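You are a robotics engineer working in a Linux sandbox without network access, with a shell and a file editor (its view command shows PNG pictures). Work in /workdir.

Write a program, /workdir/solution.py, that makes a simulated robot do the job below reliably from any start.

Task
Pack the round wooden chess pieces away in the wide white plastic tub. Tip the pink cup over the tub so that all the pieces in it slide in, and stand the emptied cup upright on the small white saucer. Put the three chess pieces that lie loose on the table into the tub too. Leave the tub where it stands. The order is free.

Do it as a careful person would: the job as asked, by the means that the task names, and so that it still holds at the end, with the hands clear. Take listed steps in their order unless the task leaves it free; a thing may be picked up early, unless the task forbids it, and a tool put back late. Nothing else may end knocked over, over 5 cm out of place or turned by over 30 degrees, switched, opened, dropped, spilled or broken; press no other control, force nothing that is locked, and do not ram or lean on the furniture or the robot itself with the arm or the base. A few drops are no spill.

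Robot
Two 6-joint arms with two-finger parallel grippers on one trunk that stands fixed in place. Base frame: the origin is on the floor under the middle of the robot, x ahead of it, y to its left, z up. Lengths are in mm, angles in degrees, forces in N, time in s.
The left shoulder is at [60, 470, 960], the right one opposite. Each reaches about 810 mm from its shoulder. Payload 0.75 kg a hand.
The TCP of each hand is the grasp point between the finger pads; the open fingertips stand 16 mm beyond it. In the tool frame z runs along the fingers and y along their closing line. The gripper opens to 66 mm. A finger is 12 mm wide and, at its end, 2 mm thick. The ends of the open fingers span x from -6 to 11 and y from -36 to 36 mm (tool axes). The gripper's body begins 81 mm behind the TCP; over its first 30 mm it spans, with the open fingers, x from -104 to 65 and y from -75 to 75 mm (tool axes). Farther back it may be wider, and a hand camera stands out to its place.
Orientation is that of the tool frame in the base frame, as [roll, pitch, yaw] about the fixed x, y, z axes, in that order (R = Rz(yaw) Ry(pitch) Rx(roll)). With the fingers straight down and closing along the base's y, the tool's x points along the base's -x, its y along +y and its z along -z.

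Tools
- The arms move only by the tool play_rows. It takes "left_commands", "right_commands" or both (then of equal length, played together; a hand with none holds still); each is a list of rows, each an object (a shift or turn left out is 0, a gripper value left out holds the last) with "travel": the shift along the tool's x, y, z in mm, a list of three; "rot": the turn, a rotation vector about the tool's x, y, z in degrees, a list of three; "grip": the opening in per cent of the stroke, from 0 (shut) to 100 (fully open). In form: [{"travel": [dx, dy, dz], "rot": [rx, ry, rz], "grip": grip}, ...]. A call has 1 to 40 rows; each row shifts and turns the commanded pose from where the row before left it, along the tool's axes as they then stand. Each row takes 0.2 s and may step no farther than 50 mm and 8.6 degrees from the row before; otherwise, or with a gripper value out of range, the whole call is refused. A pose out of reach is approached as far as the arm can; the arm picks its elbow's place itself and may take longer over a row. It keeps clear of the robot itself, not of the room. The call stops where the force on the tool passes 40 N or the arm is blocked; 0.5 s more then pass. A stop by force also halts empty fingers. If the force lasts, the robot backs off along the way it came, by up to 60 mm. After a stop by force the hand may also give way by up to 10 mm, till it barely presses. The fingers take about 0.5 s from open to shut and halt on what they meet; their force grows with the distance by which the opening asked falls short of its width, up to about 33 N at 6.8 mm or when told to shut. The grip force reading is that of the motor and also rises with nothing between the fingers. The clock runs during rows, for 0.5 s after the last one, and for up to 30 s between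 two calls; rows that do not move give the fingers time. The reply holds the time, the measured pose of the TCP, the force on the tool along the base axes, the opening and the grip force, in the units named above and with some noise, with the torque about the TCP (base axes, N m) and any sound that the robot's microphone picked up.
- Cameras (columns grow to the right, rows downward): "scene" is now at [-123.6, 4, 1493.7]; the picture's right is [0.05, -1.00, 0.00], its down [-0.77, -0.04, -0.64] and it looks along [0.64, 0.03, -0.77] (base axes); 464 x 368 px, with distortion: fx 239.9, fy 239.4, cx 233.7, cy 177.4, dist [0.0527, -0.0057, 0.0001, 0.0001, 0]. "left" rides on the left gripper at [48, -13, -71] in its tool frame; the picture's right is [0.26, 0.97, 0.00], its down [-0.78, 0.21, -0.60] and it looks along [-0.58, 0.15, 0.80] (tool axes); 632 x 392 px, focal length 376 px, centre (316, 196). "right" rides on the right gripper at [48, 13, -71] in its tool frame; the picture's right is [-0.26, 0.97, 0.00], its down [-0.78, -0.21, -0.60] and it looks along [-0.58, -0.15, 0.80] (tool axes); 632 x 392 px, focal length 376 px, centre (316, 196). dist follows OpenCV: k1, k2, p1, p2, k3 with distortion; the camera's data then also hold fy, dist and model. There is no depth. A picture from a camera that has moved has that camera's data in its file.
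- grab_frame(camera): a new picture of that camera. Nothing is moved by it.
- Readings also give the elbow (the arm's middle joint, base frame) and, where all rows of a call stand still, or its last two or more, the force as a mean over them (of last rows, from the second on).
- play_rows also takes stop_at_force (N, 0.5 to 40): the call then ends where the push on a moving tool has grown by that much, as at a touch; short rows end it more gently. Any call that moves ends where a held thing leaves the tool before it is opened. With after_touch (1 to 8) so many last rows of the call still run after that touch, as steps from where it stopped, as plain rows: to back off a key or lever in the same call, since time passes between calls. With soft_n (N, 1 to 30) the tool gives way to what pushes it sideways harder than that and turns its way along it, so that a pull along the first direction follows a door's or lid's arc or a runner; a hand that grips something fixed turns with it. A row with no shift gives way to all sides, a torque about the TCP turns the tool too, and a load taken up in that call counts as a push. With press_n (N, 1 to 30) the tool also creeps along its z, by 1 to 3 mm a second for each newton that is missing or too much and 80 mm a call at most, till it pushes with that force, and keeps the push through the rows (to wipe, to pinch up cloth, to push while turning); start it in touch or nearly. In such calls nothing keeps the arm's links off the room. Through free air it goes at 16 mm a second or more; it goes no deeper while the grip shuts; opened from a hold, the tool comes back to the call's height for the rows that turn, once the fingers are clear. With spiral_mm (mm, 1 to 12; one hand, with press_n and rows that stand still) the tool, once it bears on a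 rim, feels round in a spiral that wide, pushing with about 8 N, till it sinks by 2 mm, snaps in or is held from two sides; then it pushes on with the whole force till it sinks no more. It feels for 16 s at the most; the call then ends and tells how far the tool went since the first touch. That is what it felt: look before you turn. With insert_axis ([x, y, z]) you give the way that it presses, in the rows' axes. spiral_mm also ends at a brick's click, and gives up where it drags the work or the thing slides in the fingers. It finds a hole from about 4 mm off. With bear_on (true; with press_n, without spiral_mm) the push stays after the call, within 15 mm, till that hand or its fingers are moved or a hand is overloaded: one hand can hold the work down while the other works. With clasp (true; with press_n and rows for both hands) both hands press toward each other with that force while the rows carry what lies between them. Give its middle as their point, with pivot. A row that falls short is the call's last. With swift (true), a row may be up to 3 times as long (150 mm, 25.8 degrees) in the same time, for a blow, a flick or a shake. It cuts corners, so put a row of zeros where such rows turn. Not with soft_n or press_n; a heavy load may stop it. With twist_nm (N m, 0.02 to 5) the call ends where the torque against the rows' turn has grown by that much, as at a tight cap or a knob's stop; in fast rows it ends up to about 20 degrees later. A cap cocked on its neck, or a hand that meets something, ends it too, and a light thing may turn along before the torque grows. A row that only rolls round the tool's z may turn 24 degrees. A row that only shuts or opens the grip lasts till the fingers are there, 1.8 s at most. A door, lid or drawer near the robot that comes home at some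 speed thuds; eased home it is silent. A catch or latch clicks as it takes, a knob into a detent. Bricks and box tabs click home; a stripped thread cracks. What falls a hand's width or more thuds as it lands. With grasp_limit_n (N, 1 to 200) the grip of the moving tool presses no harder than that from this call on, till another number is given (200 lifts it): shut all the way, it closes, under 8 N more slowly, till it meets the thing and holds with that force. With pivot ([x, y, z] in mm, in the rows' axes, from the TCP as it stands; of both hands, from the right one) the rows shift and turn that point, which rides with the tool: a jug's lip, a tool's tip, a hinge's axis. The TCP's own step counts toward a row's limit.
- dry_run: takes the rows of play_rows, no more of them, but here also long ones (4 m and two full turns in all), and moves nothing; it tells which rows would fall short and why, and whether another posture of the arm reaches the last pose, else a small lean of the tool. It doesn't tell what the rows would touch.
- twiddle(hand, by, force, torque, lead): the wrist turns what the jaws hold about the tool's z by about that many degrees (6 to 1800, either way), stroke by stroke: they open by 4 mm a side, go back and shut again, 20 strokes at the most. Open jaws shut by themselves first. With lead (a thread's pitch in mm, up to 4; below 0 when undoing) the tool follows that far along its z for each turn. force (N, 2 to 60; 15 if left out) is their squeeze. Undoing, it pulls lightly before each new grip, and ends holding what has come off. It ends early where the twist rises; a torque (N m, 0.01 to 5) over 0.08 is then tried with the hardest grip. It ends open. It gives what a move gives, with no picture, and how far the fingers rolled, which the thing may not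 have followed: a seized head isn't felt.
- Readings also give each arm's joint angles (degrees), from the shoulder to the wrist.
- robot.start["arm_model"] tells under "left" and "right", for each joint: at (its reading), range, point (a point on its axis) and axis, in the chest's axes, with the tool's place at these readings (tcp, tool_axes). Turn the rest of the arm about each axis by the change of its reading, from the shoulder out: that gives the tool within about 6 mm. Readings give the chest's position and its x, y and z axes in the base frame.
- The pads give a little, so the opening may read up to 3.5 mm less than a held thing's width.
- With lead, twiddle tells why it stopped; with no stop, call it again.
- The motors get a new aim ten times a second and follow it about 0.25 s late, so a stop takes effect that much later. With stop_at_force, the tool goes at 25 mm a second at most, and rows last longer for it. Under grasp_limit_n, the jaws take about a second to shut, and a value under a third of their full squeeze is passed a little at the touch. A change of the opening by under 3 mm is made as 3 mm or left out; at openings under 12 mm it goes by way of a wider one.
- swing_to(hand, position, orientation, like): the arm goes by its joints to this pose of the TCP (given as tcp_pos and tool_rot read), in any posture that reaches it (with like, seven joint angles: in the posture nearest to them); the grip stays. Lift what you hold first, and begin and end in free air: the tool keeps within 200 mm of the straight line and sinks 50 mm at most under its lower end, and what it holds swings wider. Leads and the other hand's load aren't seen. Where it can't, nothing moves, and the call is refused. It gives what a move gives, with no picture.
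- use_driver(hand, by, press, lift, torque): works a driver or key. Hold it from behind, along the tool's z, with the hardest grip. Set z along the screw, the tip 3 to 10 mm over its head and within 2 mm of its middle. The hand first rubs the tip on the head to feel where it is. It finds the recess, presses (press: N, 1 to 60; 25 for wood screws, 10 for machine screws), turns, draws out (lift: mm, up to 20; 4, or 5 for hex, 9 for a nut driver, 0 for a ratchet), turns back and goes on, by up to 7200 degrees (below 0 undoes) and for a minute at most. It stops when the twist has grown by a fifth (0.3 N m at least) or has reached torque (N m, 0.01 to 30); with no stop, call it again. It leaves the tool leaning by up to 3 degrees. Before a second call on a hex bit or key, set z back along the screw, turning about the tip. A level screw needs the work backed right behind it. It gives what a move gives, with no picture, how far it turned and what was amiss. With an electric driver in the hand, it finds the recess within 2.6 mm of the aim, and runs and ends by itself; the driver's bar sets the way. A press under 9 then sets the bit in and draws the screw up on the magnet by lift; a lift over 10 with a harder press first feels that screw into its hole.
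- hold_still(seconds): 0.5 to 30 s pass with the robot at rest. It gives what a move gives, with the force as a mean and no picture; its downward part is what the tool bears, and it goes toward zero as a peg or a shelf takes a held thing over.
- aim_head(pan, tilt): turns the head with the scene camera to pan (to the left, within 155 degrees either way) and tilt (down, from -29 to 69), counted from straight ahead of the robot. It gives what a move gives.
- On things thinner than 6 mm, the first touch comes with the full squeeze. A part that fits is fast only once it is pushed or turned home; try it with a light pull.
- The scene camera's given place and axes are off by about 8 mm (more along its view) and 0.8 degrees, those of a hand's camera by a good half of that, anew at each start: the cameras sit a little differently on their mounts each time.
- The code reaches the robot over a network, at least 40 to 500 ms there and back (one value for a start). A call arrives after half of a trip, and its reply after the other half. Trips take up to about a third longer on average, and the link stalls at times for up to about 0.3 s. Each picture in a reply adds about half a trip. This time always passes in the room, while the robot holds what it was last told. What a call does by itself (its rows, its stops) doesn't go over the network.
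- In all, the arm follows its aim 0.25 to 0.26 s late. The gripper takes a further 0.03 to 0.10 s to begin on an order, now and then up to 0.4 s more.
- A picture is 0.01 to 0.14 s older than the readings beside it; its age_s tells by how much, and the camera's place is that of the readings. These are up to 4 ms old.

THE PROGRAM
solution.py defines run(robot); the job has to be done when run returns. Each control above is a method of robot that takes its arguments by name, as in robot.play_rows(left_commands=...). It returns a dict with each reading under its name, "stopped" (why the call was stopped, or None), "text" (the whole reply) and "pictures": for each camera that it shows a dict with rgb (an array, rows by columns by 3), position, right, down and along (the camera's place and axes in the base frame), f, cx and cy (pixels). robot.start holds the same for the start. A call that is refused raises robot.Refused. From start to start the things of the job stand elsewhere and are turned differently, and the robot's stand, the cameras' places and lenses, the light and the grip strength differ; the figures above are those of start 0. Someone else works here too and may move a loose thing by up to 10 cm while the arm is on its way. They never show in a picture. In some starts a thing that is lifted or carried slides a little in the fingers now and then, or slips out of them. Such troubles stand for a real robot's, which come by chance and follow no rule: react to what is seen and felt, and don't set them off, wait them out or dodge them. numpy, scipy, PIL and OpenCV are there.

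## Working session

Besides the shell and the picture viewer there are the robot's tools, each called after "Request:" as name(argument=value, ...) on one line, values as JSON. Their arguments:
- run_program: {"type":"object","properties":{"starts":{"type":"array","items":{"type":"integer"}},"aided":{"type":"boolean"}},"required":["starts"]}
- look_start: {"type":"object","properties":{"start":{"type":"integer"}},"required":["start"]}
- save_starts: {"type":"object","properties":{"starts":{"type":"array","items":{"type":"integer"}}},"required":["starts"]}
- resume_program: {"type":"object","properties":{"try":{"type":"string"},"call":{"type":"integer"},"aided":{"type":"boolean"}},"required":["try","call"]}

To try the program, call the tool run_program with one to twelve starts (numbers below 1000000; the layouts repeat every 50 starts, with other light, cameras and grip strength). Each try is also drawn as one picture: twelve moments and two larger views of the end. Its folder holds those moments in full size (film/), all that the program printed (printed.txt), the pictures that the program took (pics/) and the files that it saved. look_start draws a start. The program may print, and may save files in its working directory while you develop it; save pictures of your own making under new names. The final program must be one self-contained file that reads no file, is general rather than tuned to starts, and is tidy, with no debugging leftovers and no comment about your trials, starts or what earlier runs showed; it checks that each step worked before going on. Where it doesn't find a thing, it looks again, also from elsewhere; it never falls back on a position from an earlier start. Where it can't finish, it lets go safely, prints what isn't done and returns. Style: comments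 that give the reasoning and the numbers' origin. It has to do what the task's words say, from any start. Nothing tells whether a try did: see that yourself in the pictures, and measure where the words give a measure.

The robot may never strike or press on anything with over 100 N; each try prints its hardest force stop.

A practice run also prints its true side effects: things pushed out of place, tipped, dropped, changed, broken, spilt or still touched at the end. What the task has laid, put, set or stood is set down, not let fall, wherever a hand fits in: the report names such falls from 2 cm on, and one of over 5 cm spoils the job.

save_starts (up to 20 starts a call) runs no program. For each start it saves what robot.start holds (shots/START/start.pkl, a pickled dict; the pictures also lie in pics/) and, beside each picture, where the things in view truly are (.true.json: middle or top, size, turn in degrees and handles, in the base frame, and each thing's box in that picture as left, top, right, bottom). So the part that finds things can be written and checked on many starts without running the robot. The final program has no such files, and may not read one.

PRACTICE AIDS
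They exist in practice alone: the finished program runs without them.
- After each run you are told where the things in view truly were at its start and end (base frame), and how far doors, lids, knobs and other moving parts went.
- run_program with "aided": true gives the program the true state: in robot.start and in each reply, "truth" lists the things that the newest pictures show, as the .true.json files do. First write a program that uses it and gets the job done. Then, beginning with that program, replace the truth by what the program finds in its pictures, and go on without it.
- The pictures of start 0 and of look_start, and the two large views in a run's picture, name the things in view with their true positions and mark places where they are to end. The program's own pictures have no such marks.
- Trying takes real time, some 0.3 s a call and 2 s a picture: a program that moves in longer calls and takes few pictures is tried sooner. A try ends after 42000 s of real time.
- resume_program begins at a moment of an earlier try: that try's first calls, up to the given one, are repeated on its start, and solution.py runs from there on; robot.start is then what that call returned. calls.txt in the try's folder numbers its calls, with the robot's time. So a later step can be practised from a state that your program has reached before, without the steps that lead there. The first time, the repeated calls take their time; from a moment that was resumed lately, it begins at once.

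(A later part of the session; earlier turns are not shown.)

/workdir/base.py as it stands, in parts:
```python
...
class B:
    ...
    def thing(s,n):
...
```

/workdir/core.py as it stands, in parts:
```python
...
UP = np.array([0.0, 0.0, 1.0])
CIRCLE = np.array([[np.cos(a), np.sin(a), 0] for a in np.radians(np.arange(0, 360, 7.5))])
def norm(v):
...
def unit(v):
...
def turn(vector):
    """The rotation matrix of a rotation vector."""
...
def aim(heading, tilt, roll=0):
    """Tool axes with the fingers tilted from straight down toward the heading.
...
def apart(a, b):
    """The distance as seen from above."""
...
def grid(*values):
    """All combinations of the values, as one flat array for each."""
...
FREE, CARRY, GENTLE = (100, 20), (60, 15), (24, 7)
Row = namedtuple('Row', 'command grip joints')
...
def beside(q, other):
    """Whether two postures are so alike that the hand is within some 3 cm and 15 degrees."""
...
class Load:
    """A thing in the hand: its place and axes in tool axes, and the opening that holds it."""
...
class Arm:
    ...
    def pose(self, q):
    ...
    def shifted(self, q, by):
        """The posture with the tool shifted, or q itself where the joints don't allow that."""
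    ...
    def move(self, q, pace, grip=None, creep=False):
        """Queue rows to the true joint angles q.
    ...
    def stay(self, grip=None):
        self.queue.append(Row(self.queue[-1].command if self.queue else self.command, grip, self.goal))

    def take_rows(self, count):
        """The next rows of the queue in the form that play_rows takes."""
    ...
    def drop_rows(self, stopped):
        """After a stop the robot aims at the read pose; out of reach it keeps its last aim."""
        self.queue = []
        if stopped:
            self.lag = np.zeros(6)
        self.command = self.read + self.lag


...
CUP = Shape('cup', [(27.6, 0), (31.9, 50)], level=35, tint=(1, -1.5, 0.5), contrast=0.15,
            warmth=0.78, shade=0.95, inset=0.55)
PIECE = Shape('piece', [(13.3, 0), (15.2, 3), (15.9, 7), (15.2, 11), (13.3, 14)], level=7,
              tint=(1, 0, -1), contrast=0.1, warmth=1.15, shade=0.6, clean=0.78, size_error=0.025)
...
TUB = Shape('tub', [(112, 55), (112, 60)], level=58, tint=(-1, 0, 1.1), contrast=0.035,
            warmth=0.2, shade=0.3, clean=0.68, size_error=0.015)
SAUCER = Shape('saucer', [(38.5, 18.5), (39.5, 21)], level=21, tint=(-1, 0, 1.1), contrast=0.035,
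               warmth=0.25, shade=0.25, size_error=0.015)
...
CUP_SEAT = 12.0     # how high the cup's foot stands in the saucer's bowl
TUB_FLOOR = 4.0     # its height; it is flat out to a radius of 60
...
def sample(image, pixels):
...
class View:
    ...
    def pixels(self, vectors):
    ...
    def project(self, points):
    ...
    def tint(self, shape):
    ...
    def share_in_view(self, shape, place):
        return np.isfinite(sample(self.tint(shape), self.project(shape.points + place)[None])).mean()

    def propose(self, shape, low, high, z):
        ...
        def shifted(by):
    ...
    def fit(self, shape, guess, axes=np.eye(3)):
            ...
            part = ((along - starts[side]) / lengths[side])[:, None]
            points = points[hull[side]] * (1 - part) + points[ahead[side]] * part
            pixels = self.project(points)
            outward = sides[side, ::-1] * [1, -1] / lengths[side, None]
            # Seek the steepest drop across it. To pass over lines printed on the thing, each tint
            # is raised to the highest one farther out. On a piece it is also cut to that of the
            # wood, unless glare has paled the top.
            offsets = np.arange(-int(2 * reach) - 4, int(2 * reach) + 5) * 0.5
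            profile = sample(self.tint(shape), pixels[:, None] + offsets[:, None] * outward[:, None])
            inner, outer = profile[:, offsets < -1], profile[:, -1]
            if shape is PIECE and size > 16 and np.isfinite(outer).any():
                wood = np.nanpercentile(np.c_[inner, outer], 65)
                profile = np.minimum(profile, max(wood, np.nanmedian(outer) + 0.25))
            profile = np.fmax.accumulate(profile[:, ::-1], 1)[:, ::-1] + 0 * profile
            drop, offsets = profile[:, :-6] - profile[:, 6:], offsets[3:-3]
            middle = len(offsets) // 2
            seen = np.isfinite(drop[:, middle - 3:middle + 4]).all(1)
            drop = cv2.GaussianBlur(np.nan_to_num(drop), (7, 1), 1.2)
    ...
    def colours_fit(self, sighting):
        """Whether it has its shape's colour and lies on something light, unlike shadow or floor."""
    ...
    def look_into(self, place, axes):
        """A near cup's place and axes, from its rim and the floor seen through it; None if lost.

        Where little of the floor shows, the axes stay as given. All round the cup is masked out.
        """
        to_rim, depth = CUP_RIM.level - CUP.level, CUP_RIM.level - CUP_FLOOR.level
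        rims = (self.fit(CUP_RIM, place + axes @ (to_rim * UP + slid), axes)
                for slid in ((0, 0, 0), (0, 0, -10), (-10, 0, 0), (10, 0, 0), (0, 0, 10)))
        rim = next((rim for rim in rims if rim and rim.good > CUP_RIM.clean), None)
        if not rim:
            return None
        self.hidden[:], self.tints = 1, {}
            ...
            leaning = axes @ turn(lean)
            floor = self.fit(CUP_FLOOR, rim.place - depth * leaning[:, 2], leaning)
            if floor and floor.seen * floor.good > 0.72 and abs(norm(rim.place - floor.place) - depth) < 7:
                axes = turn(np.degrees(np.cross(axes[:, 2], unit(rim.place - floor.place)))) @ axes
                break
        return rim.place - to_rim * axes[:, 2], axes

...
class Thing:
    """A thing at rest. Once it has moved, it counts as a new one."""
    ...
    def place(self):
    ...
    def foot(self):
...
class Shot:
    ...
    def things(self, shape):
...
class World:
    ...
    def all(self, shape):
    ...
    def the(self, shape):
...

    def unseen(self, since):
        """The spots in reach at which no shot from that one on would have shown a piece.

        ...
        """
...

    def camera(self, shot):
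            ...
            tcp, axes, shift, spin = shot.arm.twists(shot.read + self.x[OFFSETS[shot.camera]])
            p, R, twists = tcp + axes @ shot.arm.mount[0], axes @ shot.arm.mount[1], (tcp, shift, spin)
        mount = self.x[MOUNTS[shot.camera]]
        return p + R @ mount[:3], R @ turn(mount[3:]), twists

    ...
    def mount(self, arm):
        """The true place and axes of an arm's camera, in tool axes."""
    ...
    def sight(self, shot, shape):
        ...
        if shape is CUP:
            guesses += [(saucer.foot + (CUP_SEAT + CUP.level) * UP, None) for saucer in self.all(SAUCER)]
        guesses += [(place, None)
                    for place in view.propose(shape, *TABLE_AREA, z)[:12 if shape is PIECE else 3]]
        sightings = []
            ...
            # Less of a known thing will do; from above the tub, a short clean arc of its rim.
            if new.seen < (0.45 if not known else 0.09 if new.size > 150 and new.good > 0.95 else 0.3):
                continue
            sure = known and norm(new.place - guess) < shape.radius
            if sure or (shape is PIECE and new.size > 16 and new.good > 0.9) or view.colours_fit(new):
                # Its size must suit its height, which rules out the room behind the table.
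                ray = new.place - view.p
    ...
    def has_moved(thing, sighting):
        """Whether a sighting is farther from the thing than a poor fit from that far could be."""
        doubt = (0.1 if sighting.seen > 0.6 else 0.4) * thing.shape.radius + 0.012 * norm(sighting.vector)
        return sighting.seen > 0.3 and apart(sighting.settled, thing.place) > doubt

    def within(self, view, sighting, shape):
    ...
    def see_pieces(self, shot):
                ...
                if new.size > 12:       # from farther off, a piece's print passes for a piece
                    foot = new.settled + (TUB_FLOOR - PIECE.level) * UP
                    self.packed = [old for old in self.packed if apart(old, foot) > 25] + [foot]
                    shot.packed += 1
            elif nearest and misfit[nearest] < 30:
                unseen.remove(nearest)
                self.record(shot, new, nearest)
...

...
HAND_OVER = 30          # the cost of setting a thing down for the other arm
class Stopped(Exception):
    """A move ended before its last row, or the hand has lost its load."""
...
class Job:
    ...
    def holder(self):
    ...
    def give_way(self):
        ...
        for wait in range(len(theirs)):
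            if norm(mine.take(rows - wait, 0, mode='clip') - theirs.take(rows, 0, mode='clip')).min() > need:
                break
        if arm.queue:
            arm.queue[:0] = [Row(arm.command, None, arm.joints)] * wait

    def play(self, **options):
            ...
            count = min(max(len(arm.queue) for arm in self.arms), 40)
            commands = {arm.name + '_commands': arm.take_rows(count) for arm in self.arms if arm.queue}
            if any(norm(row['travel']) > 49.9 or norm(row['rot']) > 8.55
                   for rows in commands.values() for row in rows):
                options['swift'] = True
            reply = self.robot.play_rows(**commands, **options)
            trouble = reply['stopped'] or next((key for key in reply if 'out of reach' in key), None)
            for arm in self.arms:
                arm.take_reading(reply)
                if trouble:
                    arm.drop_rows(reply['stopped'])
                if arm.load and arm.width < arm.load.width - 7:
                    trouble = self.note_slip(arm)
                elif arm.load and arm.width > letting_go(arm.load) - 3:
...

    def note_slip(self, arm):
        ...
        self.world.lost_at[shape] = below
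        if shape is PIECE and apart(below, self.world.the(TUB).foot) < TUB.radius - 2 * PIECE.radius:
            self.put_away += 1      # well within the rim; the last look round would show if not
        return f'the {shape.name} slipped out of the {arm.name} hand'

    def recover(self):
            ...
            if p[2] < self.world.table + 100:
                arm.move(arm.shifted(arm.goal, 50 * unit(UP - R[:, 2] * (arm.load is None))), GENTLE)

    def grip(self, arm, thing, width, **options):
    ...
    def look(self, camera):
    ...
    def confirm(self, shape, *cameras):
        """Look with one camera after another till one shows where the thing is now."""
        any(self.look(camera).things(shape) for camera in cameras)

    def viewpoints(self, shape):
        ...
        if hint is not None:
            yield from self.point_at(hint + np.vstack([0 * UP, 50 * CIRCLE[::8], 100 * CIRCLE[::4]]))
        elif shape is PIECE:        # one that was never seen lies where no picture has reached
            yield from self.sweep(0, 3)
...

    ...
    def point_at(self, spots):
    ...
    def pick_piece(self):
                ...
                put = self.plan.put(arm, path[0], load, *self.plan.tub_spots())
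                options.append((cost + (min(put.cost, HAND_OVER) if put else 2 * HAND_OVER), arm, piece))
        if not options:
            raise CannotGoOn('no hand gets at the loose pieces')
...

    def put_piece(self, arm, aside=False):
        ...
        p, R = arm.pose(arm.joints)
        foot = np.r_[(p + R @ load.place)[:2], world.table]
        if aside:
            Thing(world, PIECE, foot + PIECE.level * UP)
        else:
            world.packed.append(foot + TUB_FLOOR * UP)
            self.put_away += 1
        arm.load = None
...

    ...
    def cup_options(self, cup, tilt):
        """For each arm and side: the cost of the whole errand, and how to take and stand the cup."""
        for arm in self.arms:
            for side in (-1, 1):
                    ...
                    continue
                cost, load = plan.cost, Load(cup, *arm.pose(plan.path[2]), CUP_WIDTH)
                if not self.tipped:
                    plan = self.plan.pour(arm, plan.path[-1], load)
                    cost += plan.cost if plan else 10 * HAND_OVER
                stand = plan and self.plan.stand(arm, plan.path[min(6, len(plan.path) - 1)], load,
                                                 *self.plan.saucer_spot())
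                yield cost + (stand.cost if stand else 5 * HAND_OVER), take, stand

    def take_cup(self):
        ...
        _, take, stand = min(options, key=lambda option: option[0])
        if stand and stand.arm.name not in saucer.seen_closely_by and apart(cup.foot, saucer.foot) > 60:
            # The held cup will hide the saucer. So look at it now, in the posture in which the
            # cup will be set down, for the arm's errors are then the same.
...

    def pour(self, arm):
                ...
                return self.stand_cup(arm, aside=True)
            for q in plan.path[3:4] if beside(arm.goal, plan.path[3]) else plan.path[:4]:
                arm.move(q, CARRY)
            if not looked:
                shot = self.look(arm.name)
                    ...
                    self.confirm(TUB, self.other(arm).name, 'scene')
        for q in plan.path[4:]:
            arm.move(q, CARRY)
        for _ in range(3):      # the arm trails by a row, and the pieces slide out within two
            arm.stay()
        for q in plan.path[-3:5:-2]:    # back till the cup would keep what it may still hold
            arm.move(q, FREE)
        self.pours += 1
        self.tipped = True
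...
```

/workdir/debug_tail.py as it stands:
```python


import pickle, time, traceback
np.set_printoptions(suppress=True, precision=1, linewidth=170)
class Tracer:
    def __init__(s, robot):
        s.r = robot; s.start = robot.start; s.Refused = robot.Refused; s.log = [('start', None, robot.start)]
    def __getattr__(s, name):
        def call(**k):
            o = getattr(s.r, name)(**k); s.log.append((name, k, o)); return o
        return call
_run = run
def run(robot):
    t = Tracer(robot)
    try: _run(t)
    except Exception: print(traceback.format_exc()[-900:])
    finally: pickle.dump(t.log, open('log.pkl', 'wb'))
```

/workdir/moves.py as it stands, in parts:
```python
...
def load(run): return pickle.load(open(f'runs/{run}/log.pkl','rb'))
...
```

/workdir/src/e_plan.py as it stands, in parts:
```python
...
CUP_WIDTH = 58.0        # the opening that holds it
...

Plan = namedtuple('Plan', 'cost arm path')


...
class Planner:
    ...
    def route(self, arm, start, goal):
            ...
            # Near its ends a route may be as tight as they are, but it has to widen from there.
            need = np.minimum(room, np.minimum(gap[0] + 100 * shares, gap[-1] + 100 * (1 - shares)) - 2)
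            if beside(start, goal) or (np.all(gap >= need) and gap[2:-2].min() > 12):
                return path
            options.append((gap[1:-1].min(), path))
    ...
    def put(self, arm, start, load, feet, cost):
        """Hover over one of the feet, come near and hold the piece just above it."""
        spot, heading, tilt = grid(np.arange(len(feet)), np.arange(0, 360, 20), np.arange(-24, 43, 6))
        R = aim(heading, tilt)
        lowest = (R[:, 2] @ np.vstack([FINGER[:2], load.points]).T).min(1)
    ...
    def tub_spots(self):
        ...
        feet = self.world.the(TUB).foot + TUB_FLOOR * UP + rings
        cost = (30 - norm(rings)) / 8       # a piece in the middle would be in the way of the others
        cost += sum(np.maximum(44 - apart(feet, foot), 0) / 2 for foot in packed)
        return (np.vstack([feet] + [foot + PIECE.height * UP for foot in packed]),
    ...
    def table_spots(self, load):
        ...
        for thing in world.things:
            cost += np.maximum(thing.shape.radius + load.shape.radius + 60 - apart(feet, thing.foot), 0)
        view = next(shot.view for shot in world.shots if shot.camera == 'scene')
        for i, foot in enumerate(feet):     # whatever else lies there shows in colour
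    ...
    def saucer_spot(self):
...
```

View /workdir/runs/016_start61/film.png

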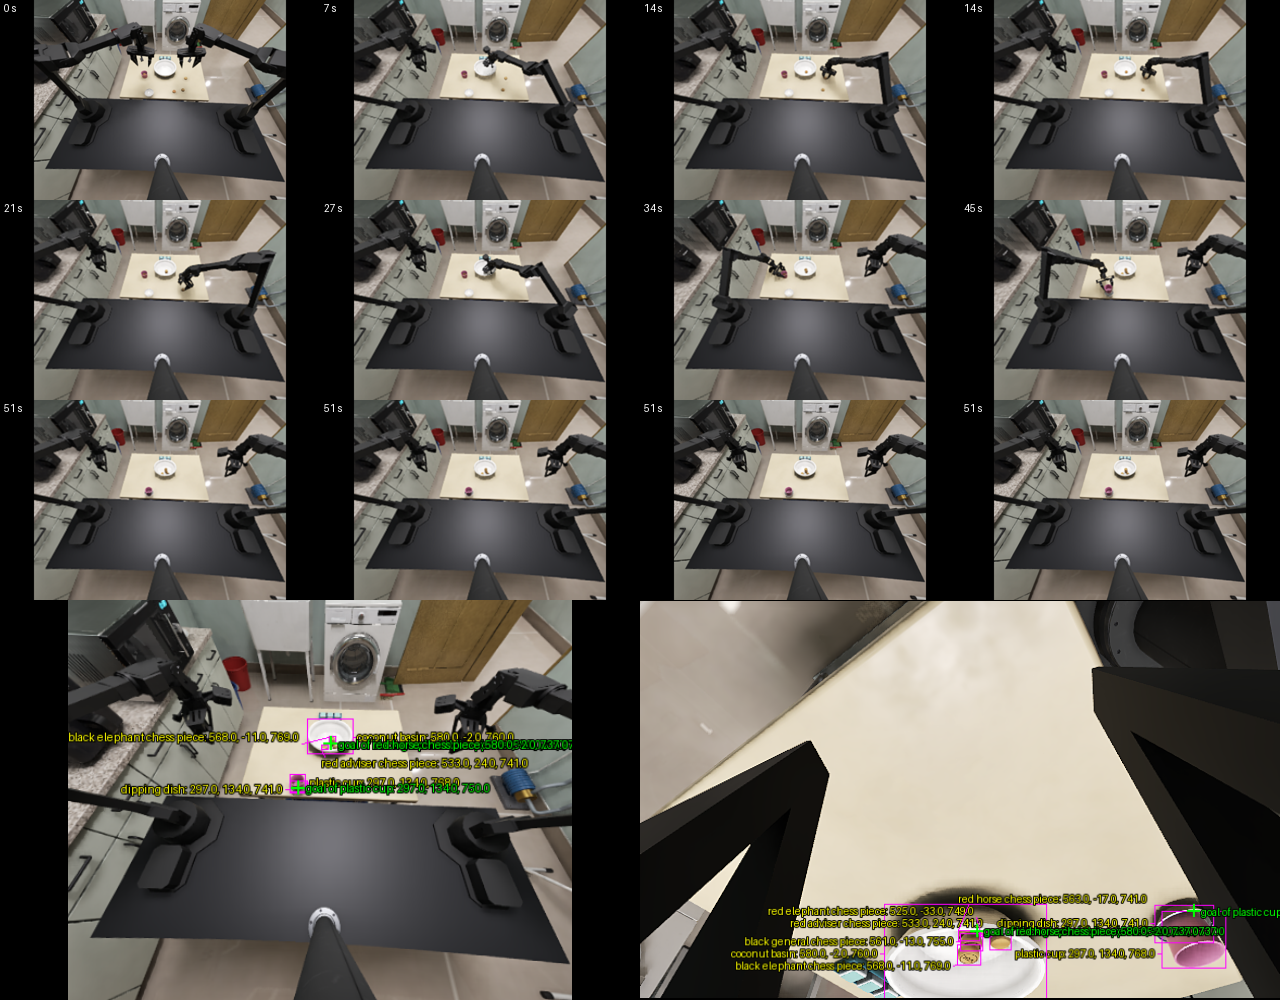

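```bash
cd /workdir && grep -l -i "slip" runs/*/printed.txt | while read f; do echo $f; cat $f | head -5; done; awk 'length>100 {print FILENAME":"FNR": "length}' src/*.py; python3 -m pyflakes core.py 2>&1 | head; wc -l core.py
```

```text
runs/013_start4/printed.txt
Stopped: the piece slipped out of the right hand
Done.
src/b_arm.py:181: 103
src/c_view.py:114: 101
src/c_view.py:178: 101
src/c_view.py:245: 107
src/d_world.py:115: 103
src/d_world.py:207: 105
src/d_world.py:224: 103
src/d_world.py:227: 102
src/d_world.py:279: 106
src/e_plan.py:101: 104
src/e_plan.py:121: 102
src/e_plan.py:136: 101
src/e_plan.py:147: 104
src/f_job.py:68: 109
src/f_job.py:78: 103
src/f_job.py:83: 101
src/f_job.py:99: 101
src/f_job.py:110: 101
src/f_job.py:149: 101
src/f_job.py:244: 105
src/f_job.py:314: 101
src/f_job.py:338: 104
python3.13: No module named pyflakes
1557 core.py
```

```bash
cd /workdir && ls runs | sed 's/_start.*//' | sort | uniq -c | tr '\n' ' '; echo; cat > slipscan.py <<'E'
import pickle,glob,numpy as np
for f in sorted(glob.glob('runs/*/log.pkl')):
    try: L=pickle.load(open(f,'rb'))
    except Exception as e: continue
    for i,x in enumerate(L):
        try: n,k,o=x
        except Exception: break
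        if isinstance(o,dict) and o.get('stopped'): print(f.split('/')[1],i,str(o['stopped'])[:110],'t%.0f'%o['clock'],o['left_tcp_pos'],o['left_gripper_width'],o['right_tcp_pos'],o['right_gripper_width'])
E
python3 slipscan.py
```

```text
      1 003       3 004       8 005       4 006       1 007       1 008      12 009       1 010       3 011       8 012      12 013      12 014      12 015      12 016 
009_start5 23 stopped in row 6 (left hand): the held thing left the tool; the commanded pose is now the measured one t29 [572.9, 61.8, 859.3] 20.5 [326.5, -403.4, 1013.6] 43.9
013_start2 13 stopped in row 4 (left hand): the force on the tool passed its limit at 40 N (the readings are from after the  t15 [450.8, -56.4, 743.4] 65.6 [328.6, -404.5, 1008.1] 65.9
013_start4 13 stopped in row 6 (right hand): the held thing left the tool; the commanded pose is now the measured one t20 [331.2, 393.8, 1011.4] 66.0 [540.4, -86.6, 833.0] 0.0
014_start23 9 stopped in row 4 (left hand): the force on the tool passed its limit at 40 N (the readings are from after the  t13 [438.7, -70.1, 750.0] 40.2 [325.0, -399.6, 1010.1] 65.9
```

```bash
cd /workdir && python3 moves.py 009_start5 | sed -n 18,60p | cut -c1-260; cat runs/009_start5/printed.txt; python3 moves.py 013_start4 | sed -n 10,24p | cut -c1-220
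```

```text
16 grab left |  
17 play {'l': 2, 'r': 2} t23.3 L[420 198 768] w66 R[ 466 -269  982] w44  |  
18 grab left |  
19 play {'l': 3, 'r': 3} t24.9 L[438 145 753] w66 R[ 368 -373 1013] w44  |  
20 grab left |  
21 play {'l': 1, 'r': 1} t26.1 L[439 144 753] w55 R[ 328 -401 1013] w44  |  
22 grab left |  
23 play {'l': 10} t29.0 L[572  61 859] w20 R[ 326 -403 1013] w44 stopped in row 6 (left hand): the held thing left the tool; the commanded pose is now the measured one | cup [546  86 755] ; red adviser [539  97 763] tilt90 ; red elephant [545  94 741] 
piece right [ 425. -262.  729.] 0 [ 1.6 -0.6  1.8] 30.4
piece right [ 588. -219.  729.] -12 [1.3 2.2 0.7] 29.8
at cup left 288.0 [ 2.1 -0.8  0.2]
width 55.2
Traceback (most recent call last):
  File "solution.py", line 1066, in run
    try: _run(t)
         ~~~~^^^
  File "solution.py", line 1051, in run
    job.empty_cup()
    ~~~~~~~~~~~~~^^
  File "solution.py", line 1017, in empty_cup
    self.play(arm)
    ~~~~~~~~~^^^^^
  File "solution.py", line 910, in play
    raise Stopped(reply['text'][:300])
<run_path>.Stopped: clock: 29.0
left_tcp_pos: [572.9, 61.8, 859.3]
left_tool_rot: [-155.2, -51.2, -69.4]
left_wrist_force: [2.4, -0.6, -1.8]
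left_moment: [-0.18, -0.02, -0.36]
left_gripper_width: 20.5
left_finger_force: 0.0
left_joint angles: [38.4, 41.9, 0.0, 82.9, 111.4, 0.3, 49.8]
left_elbow: [252.1, 318.0, 1144.0]


8 play {'r': 6} t11.3 L[ 331  393 1011] w66 R[537  14 764] w44  | black elephant [552   6 741] 
9 play {'r': 8} t13.8 L[ 331  393 1011] w66 R[ 516 -206  791] w66  |  
10 grab right |  
11 grab right |  
12 play {'r': 4} t17.1 L[ 331  393 1011] w66 R[ 519 -212  745] w29  |  
13 play {'r': 8} t19.8 L[ 331  393 1011] w66 R[540 -86 833] w0 stopped in row 6 (right hand): the held thing left the tool; the commanded pose is now the measured one | black general [ 535 -148  737] 
14 play {'r': 1} t21.2 L[ 331  393 1011] w66 R[540 -86 832] w66  |  
15 grab scene |  
16 play {'r': 4} t23.5 L[ 331  393 1011] w66 R[ 537 -145  800] w66  |  
17 grab right |  
18 play {'r': 4} t26.0 L[ 331  393 1011] w66 R[ 541 -133  755] w30  | black general [ 538 -148  737] 
19 play {'r': 7} t28.4 L[ 331  393 1011] w66 R[509  44 867] w30  | black general [521  32 844] tilt36 
20 grab right |  
21 grab left |  
22 play {'r': 6} t31.6 L[ 331  393 1011] w66 R[507  46 784] w45  | black general [527  35 741] 
```

View /workdir/runs/009_start5/film.png

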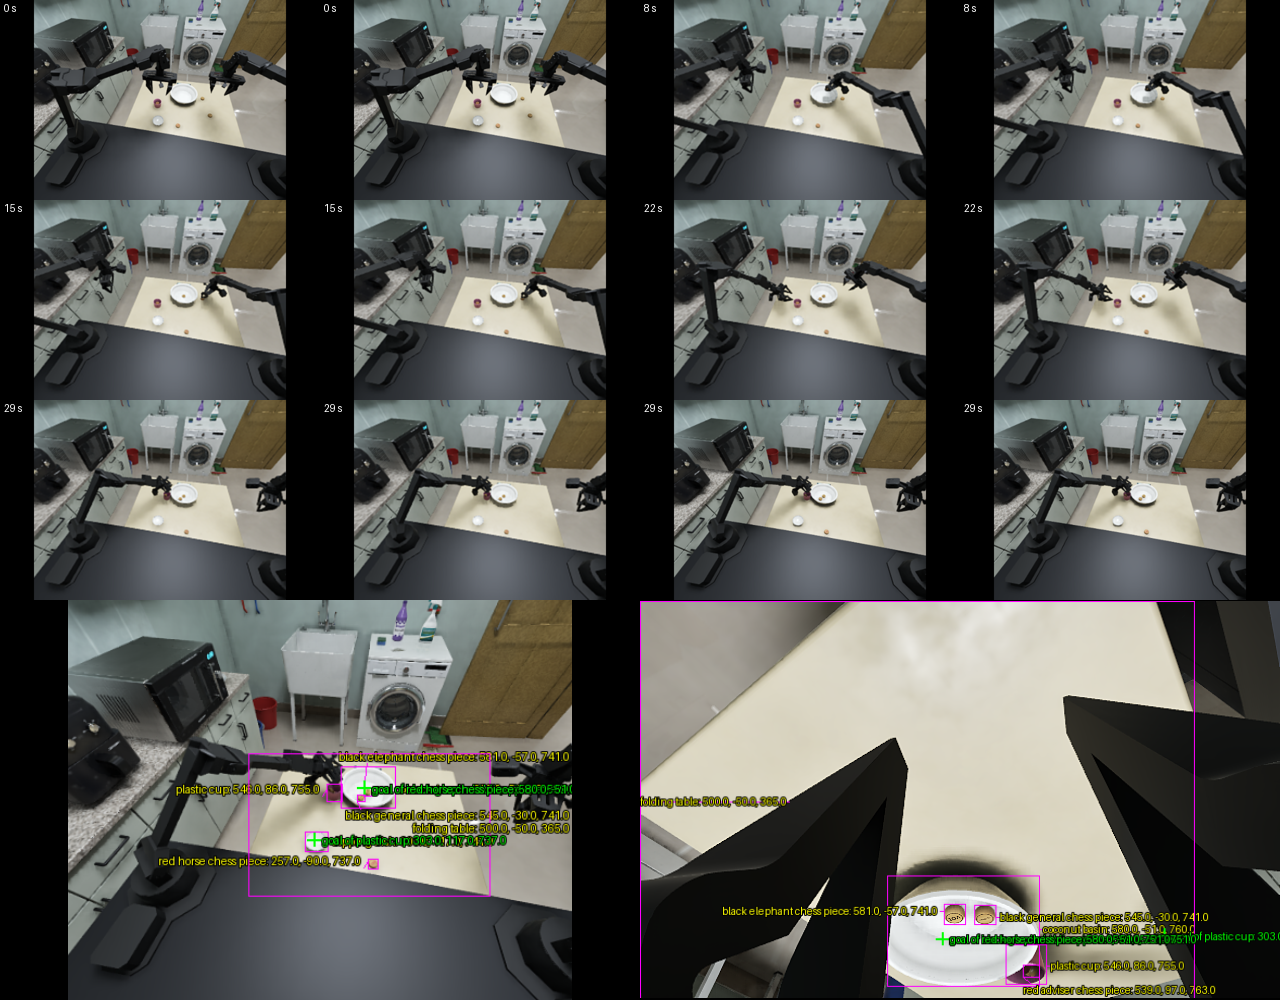

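```bash
cd /workdir && cp core.py core_016.py && cat > ed1.py <<'E'
import sys
def edit(path, pairs):
    s=open(path).read()
    for a,b in pairs:
        assert s.count(a)==1,(path,s.count(a),a)
        s=s.replace(a,b)
    open(path,'w').write(s)
E
cat > ed2.py <<'E'
from ed1 import edit
edit('src/b_arm.py',[
("""        self.queue.append(Row(self.queue[-1].command if self.queue else self.command, grip, self.goal))
""","""        command = self.queue[-1].command if self.queue else self.command
        self.queue.append(Row(command, grip, self.goal))
"""),
('''"""After a stop the robot aims at the read pose; out of reach it keeps its last aim."""''',
 '''"""After a stop the robot aims at the read pose; otherwise it keeps its last aim."""'''),
])
edit('src/c_view.py',[
("""        return np.isfinite(sample(self.tint(shape), self.project(shape.points + place)[None])).mean()
""","""        pixels = self.project(shape.points + place)
        return np.isfinite(sample(self.tint(shape), pixels[None])).mean()
"""),
("""            profile = sample(self.tint(shape), pixels[:, None] + offsets[:, None] * outward[:, None])
""","""            across = pixels[:, None] + offsets[:, None] * outward[:, None]
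            profile = sample(self.tint(shape), across)
"""),
("""            if floor and floor.seen * floor.good > 0.72 and abs(norm(rim.place - floor.place) - depth) < 7:
                axes = turn(np.degrees(np.cross(axes[:, 2], unit(rim.place - floor.place)))) @ axes
                break
""","""            if not floor or floor.seen * floor.good < 0.72:
                continue
            axis = rim.place - floor.place
            if abs(norm(axis) - depth) < 7:
                axes = turn(np.degrees(np.cross(axes[:, 2], unit(axis)))) @ axes
                break
"""),
])
edit('src/d_world.py',[
("""            p, R, twists = tcp + axes @ shot.arm.mount[0], axes @ shot.arm.mount[1], (tcp, shift, spin)
""","""            p, R = tcp + axes @ shot.arm.mount[0], axes @ shot.arm.mount[1]
            twists = tcp, shift, spin
"""),
("""            guesses += [(saucer.foot + (CUP_SEAT + CUP.level) * UP, None) for saucer in self.all(SAUCER)]
""","""            guesses += [(saucer.foot + (CUP_SEAT + CUP.level) * UP, None)
                        for saucer in self.all(SAUCER)]
"""),
("""            if new.seen < (0.45 if not known else 0.09 if new.size > 150 and new.good > 0.95 else 0.3):
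                continue
            sure = known and norm(new.place - guess) < shape.radius
            if sure or (shape is PIECE and new.size > 16 and new.good > 0.9) or view.colours_fit(new):
""","""            clean_arc = new.size > 150 and new.good > 0.95
            if new.seen < (0.45 if not known else 0.09 if clean_arc else 0.3):
                continue
            sure = known and norm(new.place - guess) < shape.radius
            clean_disc = shape is PIECE and new.size > 16 and new.good > 0.9
            if sure or clean_disc or view.colours_fit(new):
"""),
("""        doubt = (0.1 if sighting.seen > 0.6 else 0.4) * thing.shape.radius + 0.012 * norm(sighting.vector)
""","""        doubt = (0.1 if sighting.seen > 0.6 else 0.4) * thing.shape.radius
        doubt += 0.012 * norm(sighting.vector)
"""),
("""                    foot = new.settled + (TUB_FLOOR - PIECE.level) * UP
                    self.packed = [old for old in self.packed if apart(old, foot) > 25] + [foot]
                    shot.packed += 1
""","""                    foot = new.settled + (TUB_FLOOR - PIECE.level) * UP
                    self.packed = [old for old in self.packed      # stacked ones stay as noted
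                                   if apart(old, foot) > 25 or old[2] > foot[2] + 5] + [foot]
                    shot.packed += 1
"""),
("""    def unseen(self, since):
""","""    def pack(self, place):
        \"\"\"Note a piece that was set down in the tub, on its floor or on a piece there.\"\"\"
        tops = [foot[2] + PIECE.height for foot in self.packed if apart(foot, place) < PIECE.radius]
        self.packed.append(np.r_[place[:2], max(tops + [self.table + TUB_FLOOR])])

    def unseen(self, since):
"""),
])
edit('src/e_plan.py',[
("""            need = np.minimum(room, np.minimum(gap[0] + 100 * shares, gap[-1] + 100 * (1 - shares)) - 2)
            if beside(start, goal) or (np.all(gap >= need) and gap[2:-2].min() > 12):
""","""            need = np.minimum(gap[0] + 100 * shares, gap[-1] + 100 * (1 - shares)) - 2
            if beside(start, goal) or (all(gap >= np.minimum(need, room)) and gap[2:-2].min() > 12):
"""),
("""        spot, heading, tilt = grid(np.arange(len(feet)), np.arange(0, 360, 20), np.arange(-24, 43, 6))
""","""        spot, heading, tilt = grid(range(len(feet)), range(0, 360, 20), range(-24, 43, 6))
"""),
("""        cost = (30 - norm(rings)) / 8       # a piece in the middle would be in the way of the others
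""","""        cost = (30 - norm(rings)) / 8       # a piece in the middle would be in the others' way
"""),
("""            cost += np.maximum(thing.shape.radius + load.shape.radius + 60 - apart(feet, thing.foot), 0)
""","""            gap = apart(feet, thing.foot) - thing.shape.radius - load.shape.radius
            cost += np.maximum(60 - gap, 0)
"""),
("""Plan = namedtuple('Plan', 'cost arm path')
""","""# Stages of a pour: upright over the tub, and tipped so little that nothing can slide out.
OVER_TUB, LEANING = 3, 6

Plan = namedtuple('Plan', 'cost arm path')
"""),
])
edit('src/f_job.py',[
("""            if norm(mine.take(rows - wait, 0, mode='clip') - theirs.take(rows, 0, mode='clip')).min() > need:
                break
""","""            between = mine.take(rows - wait, 0, mode='clip') - theirs.take(rows, 0, mode='clip')
            if norm(between).min() > need:
                break
"""),
("""            commands = {arm.name + '_commands': arm.take_rows(count) for arm in self.arms if arm.queue}
""","""            commands = {arm.name + '_commands': arm.take_rows(count)
                        for arm in self.arms if arm.queue}
"""),
("""            reply = self.robot.play_rows(**commands, **options)
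            trouble = reply['stopped'] or next((key for key in reply if 'out of reach' in key), None)
""","""            try:
                reply = self.robot.play_rows(**commands, **options)
            except self.robot.Refused as why:
                for arm in self.arms:
                    arm.drop_rows(stopped=False)
                raise Stopped(why) from why
            trouble = reply['stopped'] or ', '.join(key for key in reply if 'out of reach' in key)
"""),
("""        if shape is PIECE and apart(below, self.world.the(TUB).foot) < TUB.radius - 2 * PIECE.radius:
            self.put_away += 1      # well within the rim; the last look round would show if not
""","""        well_within = TUB.radius - 2 * PIECE.radius
        if shape is PIECE and apart(below, self.world.the(TUB).foot) < well_within:
            self.put_away += 1      # the last look round would show it if it had bounced out
"""),
("""                arm.move(arm.shifted(arm.goal, 50 * unit(UP - R[:, 2] * (arm.load is None))), GENTLE)
""","""                away = UP if arm.load else unit(UP - R[:, 2])
                arm.move(arm.shifted(arm.goal, 50 * away), GENTLE)
"""),
("""        any(self.look(camera).things(shape) for camera in cameras)
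""","""        for camera in cameras:
            if self.look(camera).things(shape):
                break
"""),
("""            yield from self.point_at(hint + np.vstack([0 * UP, 50 * CIRCLE[::8], 100 * CIRCLE[::4]]))
""","""            around = np.vstack([np.zeros(3), 50 * CIRCLE[::8], 100 * CIRCLE[::4]])
            yield from self.point_at(hint + around)
"""),
("""                options.append((cost + (min(put.cost, HAND_OVER) if put else 2 * HAND_OVER), arm, piece))
""","""                cost += min(put.cost, HAND_OVER) if put else 2 * HAND_OVER
                options.append((cost, arm, piece))
"""),
("""        foot = np.r_[(p + R @ load.place)[:2], world.table]
        if aside:
            Thing(world, PIECE, foot + PIECE.level * UP)
        else:
            world.packed.append(foot + TUB_FLOOR * UP)
""","""        place = np.r_[(p + R @ load.place)[:2], world.table + PIECE.level]
        if aside:
            Thing(world, PIECE, place)
        else:
            world.pack(place)
"""),
('''        """For each arm and side: the cost of the whole errand, and how to take and stand the cup."""
''','''        """For each arm and side: the whole errand's cost, and how to take and stand the cup."""
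'''),
("""                cost, load = plan.cost, Load(cup, *arm.pose(plan.path[2]), CUP_WIDTH)
                if not self.tipped:
                    plan = self.plan.pour(arm, plan.path[-1], load)
                    cost += plan.cost if plan else 10 * HAND_OVER
                stand = plan and self.plan.stand(arm, plan.path[min(6, len(plan.path) - 1)], load,
                                                 *self.plan.saucer_spot())
                yield cost + (stand.cost if stand else 5 * HAND_OVER), take, stand
""","""                cost, (_, _, grasp, start) = plan.cost, plan.path
                load = Load(cup, *arm.pose(grasp), CUP_WIDTH)
                if not self.tipped:
                    pour = self.plan.pour(arm, start, load)
                    if not pour:
                        yield cost + 15 * HAND_OVER, take, None
                        continue
                    cost, start = cost + pour.cost, pour.path[LEANING]
                stand = self.plan.stand(arm, start, load, *self.plan.saucer_spot())
                yield cost + (stand.cost if stand else 5 * HAND_OVER), take, stand
"""),
("""        if stand and stand.arm.name not in saucer.seen_closely_by and apart(cup.foot, saucer.foot) > 60:
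""","""        bare = apart(cup.foot, saucer.foot) > 60
        if stand and bare and stand.arm.name not in saucer.seen_closely_by:
"""),
("""            for q in plan.path[3:4] if beside(arm.goal, plan.path[3]) else plan.path[:4]:
                arm.move(q, CARRY)
""","""            carry, roll = np.split(plan.path, [OVER_TUB + 1])
            for q in carry[-1:] if beside(arm.goal, carry[-1]) else carry:
                arm.move(q, CARRY)
"""),
("""        for q in plan.path[4:]:
""","""        for q in roll:
"""),
("""        for q in plan.path[-3:5:-2]:    # back till the cup would keep what it may still hold
            arm.move(q, FREE)
""","""        for q in plan.path[[LEANING + 2, LEANING]]:     # whatever is left in it stays there
            arm.move(q, FREE)
"""),
])
E
python3 ed2.py && sh build.sh && awk 'length>100 {print FILENAME":"FNR": "length}' src/*.py; cat rp.py; python3 rep.py 016_start61 0 40 | tail -12; python3 rep.py 016_start64 0 60 | tail -4
```

```text
import pickle,sys,glob,numpy as np,cv2
exec(open('core.py').read())
np.set_printoptions(suppress=True,precision=1,linewidth=170)
def load(run): return pickle.load(open(f'runs/{run}/log.pkl','rb'))
class End(Exception): pass
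class Fake:
    class Refused(Exception): pass
    def __init__(s,L): s.L=L; s.i=0; s.start=L[0][2]
    def __getattr__(s,name):
        def call(**k):
            s.i+=1
            if s.i>=len(s.L) or s.L[s.i][0]!=name: raise End(s.i)
            return s.L[s.i][2]
        return call
def runs(pat): return [f.split('/')[1] for f in sorted(glob.glob(f'runs/{pat}_start*/log.pkl'),key=lambda s:(s.split('_')[0],int(s.split('start')[1].split('/')[0])))]
16 right  p#4(346,-174) e-0,1 d130 packed 0
19 right  packed 0
20 left  t#0(582,-3) e2,-1 d590 c#1(503,198) e3,-2 d451 s#2(298,135) e2,2 d440 packed 0
23 left  s#2(297,136) e0,3 d204 packed 0
25 left  c#1(499,200) e-1,1 d165 packed 0
28 left  packed 0
29 right  t#0(578,0) e-1,2 d578 s#2(295,136) e-1,3 d640 packed 0
31 right  t#0(578,0) e-2,1 d580 s#2(295,136) e-1,2 d636 packed 0
32 left  packed 0
35 left  c#6(293,135) e-3,2 d165 tilt1 h47 s#2(295,136) e-1,2 d199 packed 0
37 scene  t#0(578,0) e-2,2 d998 c#6(294,135) e-3,2 d889 tilt1 h47 packed 0
38 left  t#0(578,0) e-2,2 d582 c#6(294,135) e-3,2 d418 tilt1 h47 packed 0
38 left  packed 0
41 left  c#7(313,181) e-0,1 d174 tilt2 h47 s#2(316,180) e2,1 d207 packed 0
43 scene  t#0(595,119) e0,-3 d996 c#7(313,181) e-0,1 d874 tilt2 h47 packed 0
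44 left  t#0(595,120) e0,-3 d513 c#7(313,180) e-0,1 d398 tilt2 h47 packed 0
```

```bash
cd /workdir && cat > drop_tail.py <<'E'

# Practice harness: opens the fingers in mid-carry, to exercise the recovery code.
_play = Job.play
def play(self, **o):
    if not hasattr(self, 'drop'):
        rng = np.random.default_rng(int(abs(self.robot.start['left_tcp_pos'][0] * 10 + self.robot.start['right_tcp_pos'][1] * 70)))
        self.drop = ['cup' if rng.random() < P_CUP else 'piece', int(rng.integers(2, 7)), int(rng.integers(0, 3))]
    arm = self.holder()
    if self.drop and arm and len(arm.queue) >= 6 and arm.load.shape.name == self.drop[0] and not any(r.grip for r in arm.queue):
        if self.drop[0] == 'cup' or self.put_away >= self.drop[2]:
            k = min(self.drop[1], len(arm.queue) - 2)
            q = arm.queue[:k + 2]; q[k] = q[k]._replace(grip=100)
            arm.queue = q; arm.stay(); arm.stay(0); arm.stay(0); arm.stay(0)
            print('TEST drop', self.drop); self.drop = None
    _play(self, **o)
Job.play = play
P_CUP = 0.7
E
cat core.py debug_tail.py drop_tail.py > solution.py && python3 -c "import solution"
```

```text
(no output)
```

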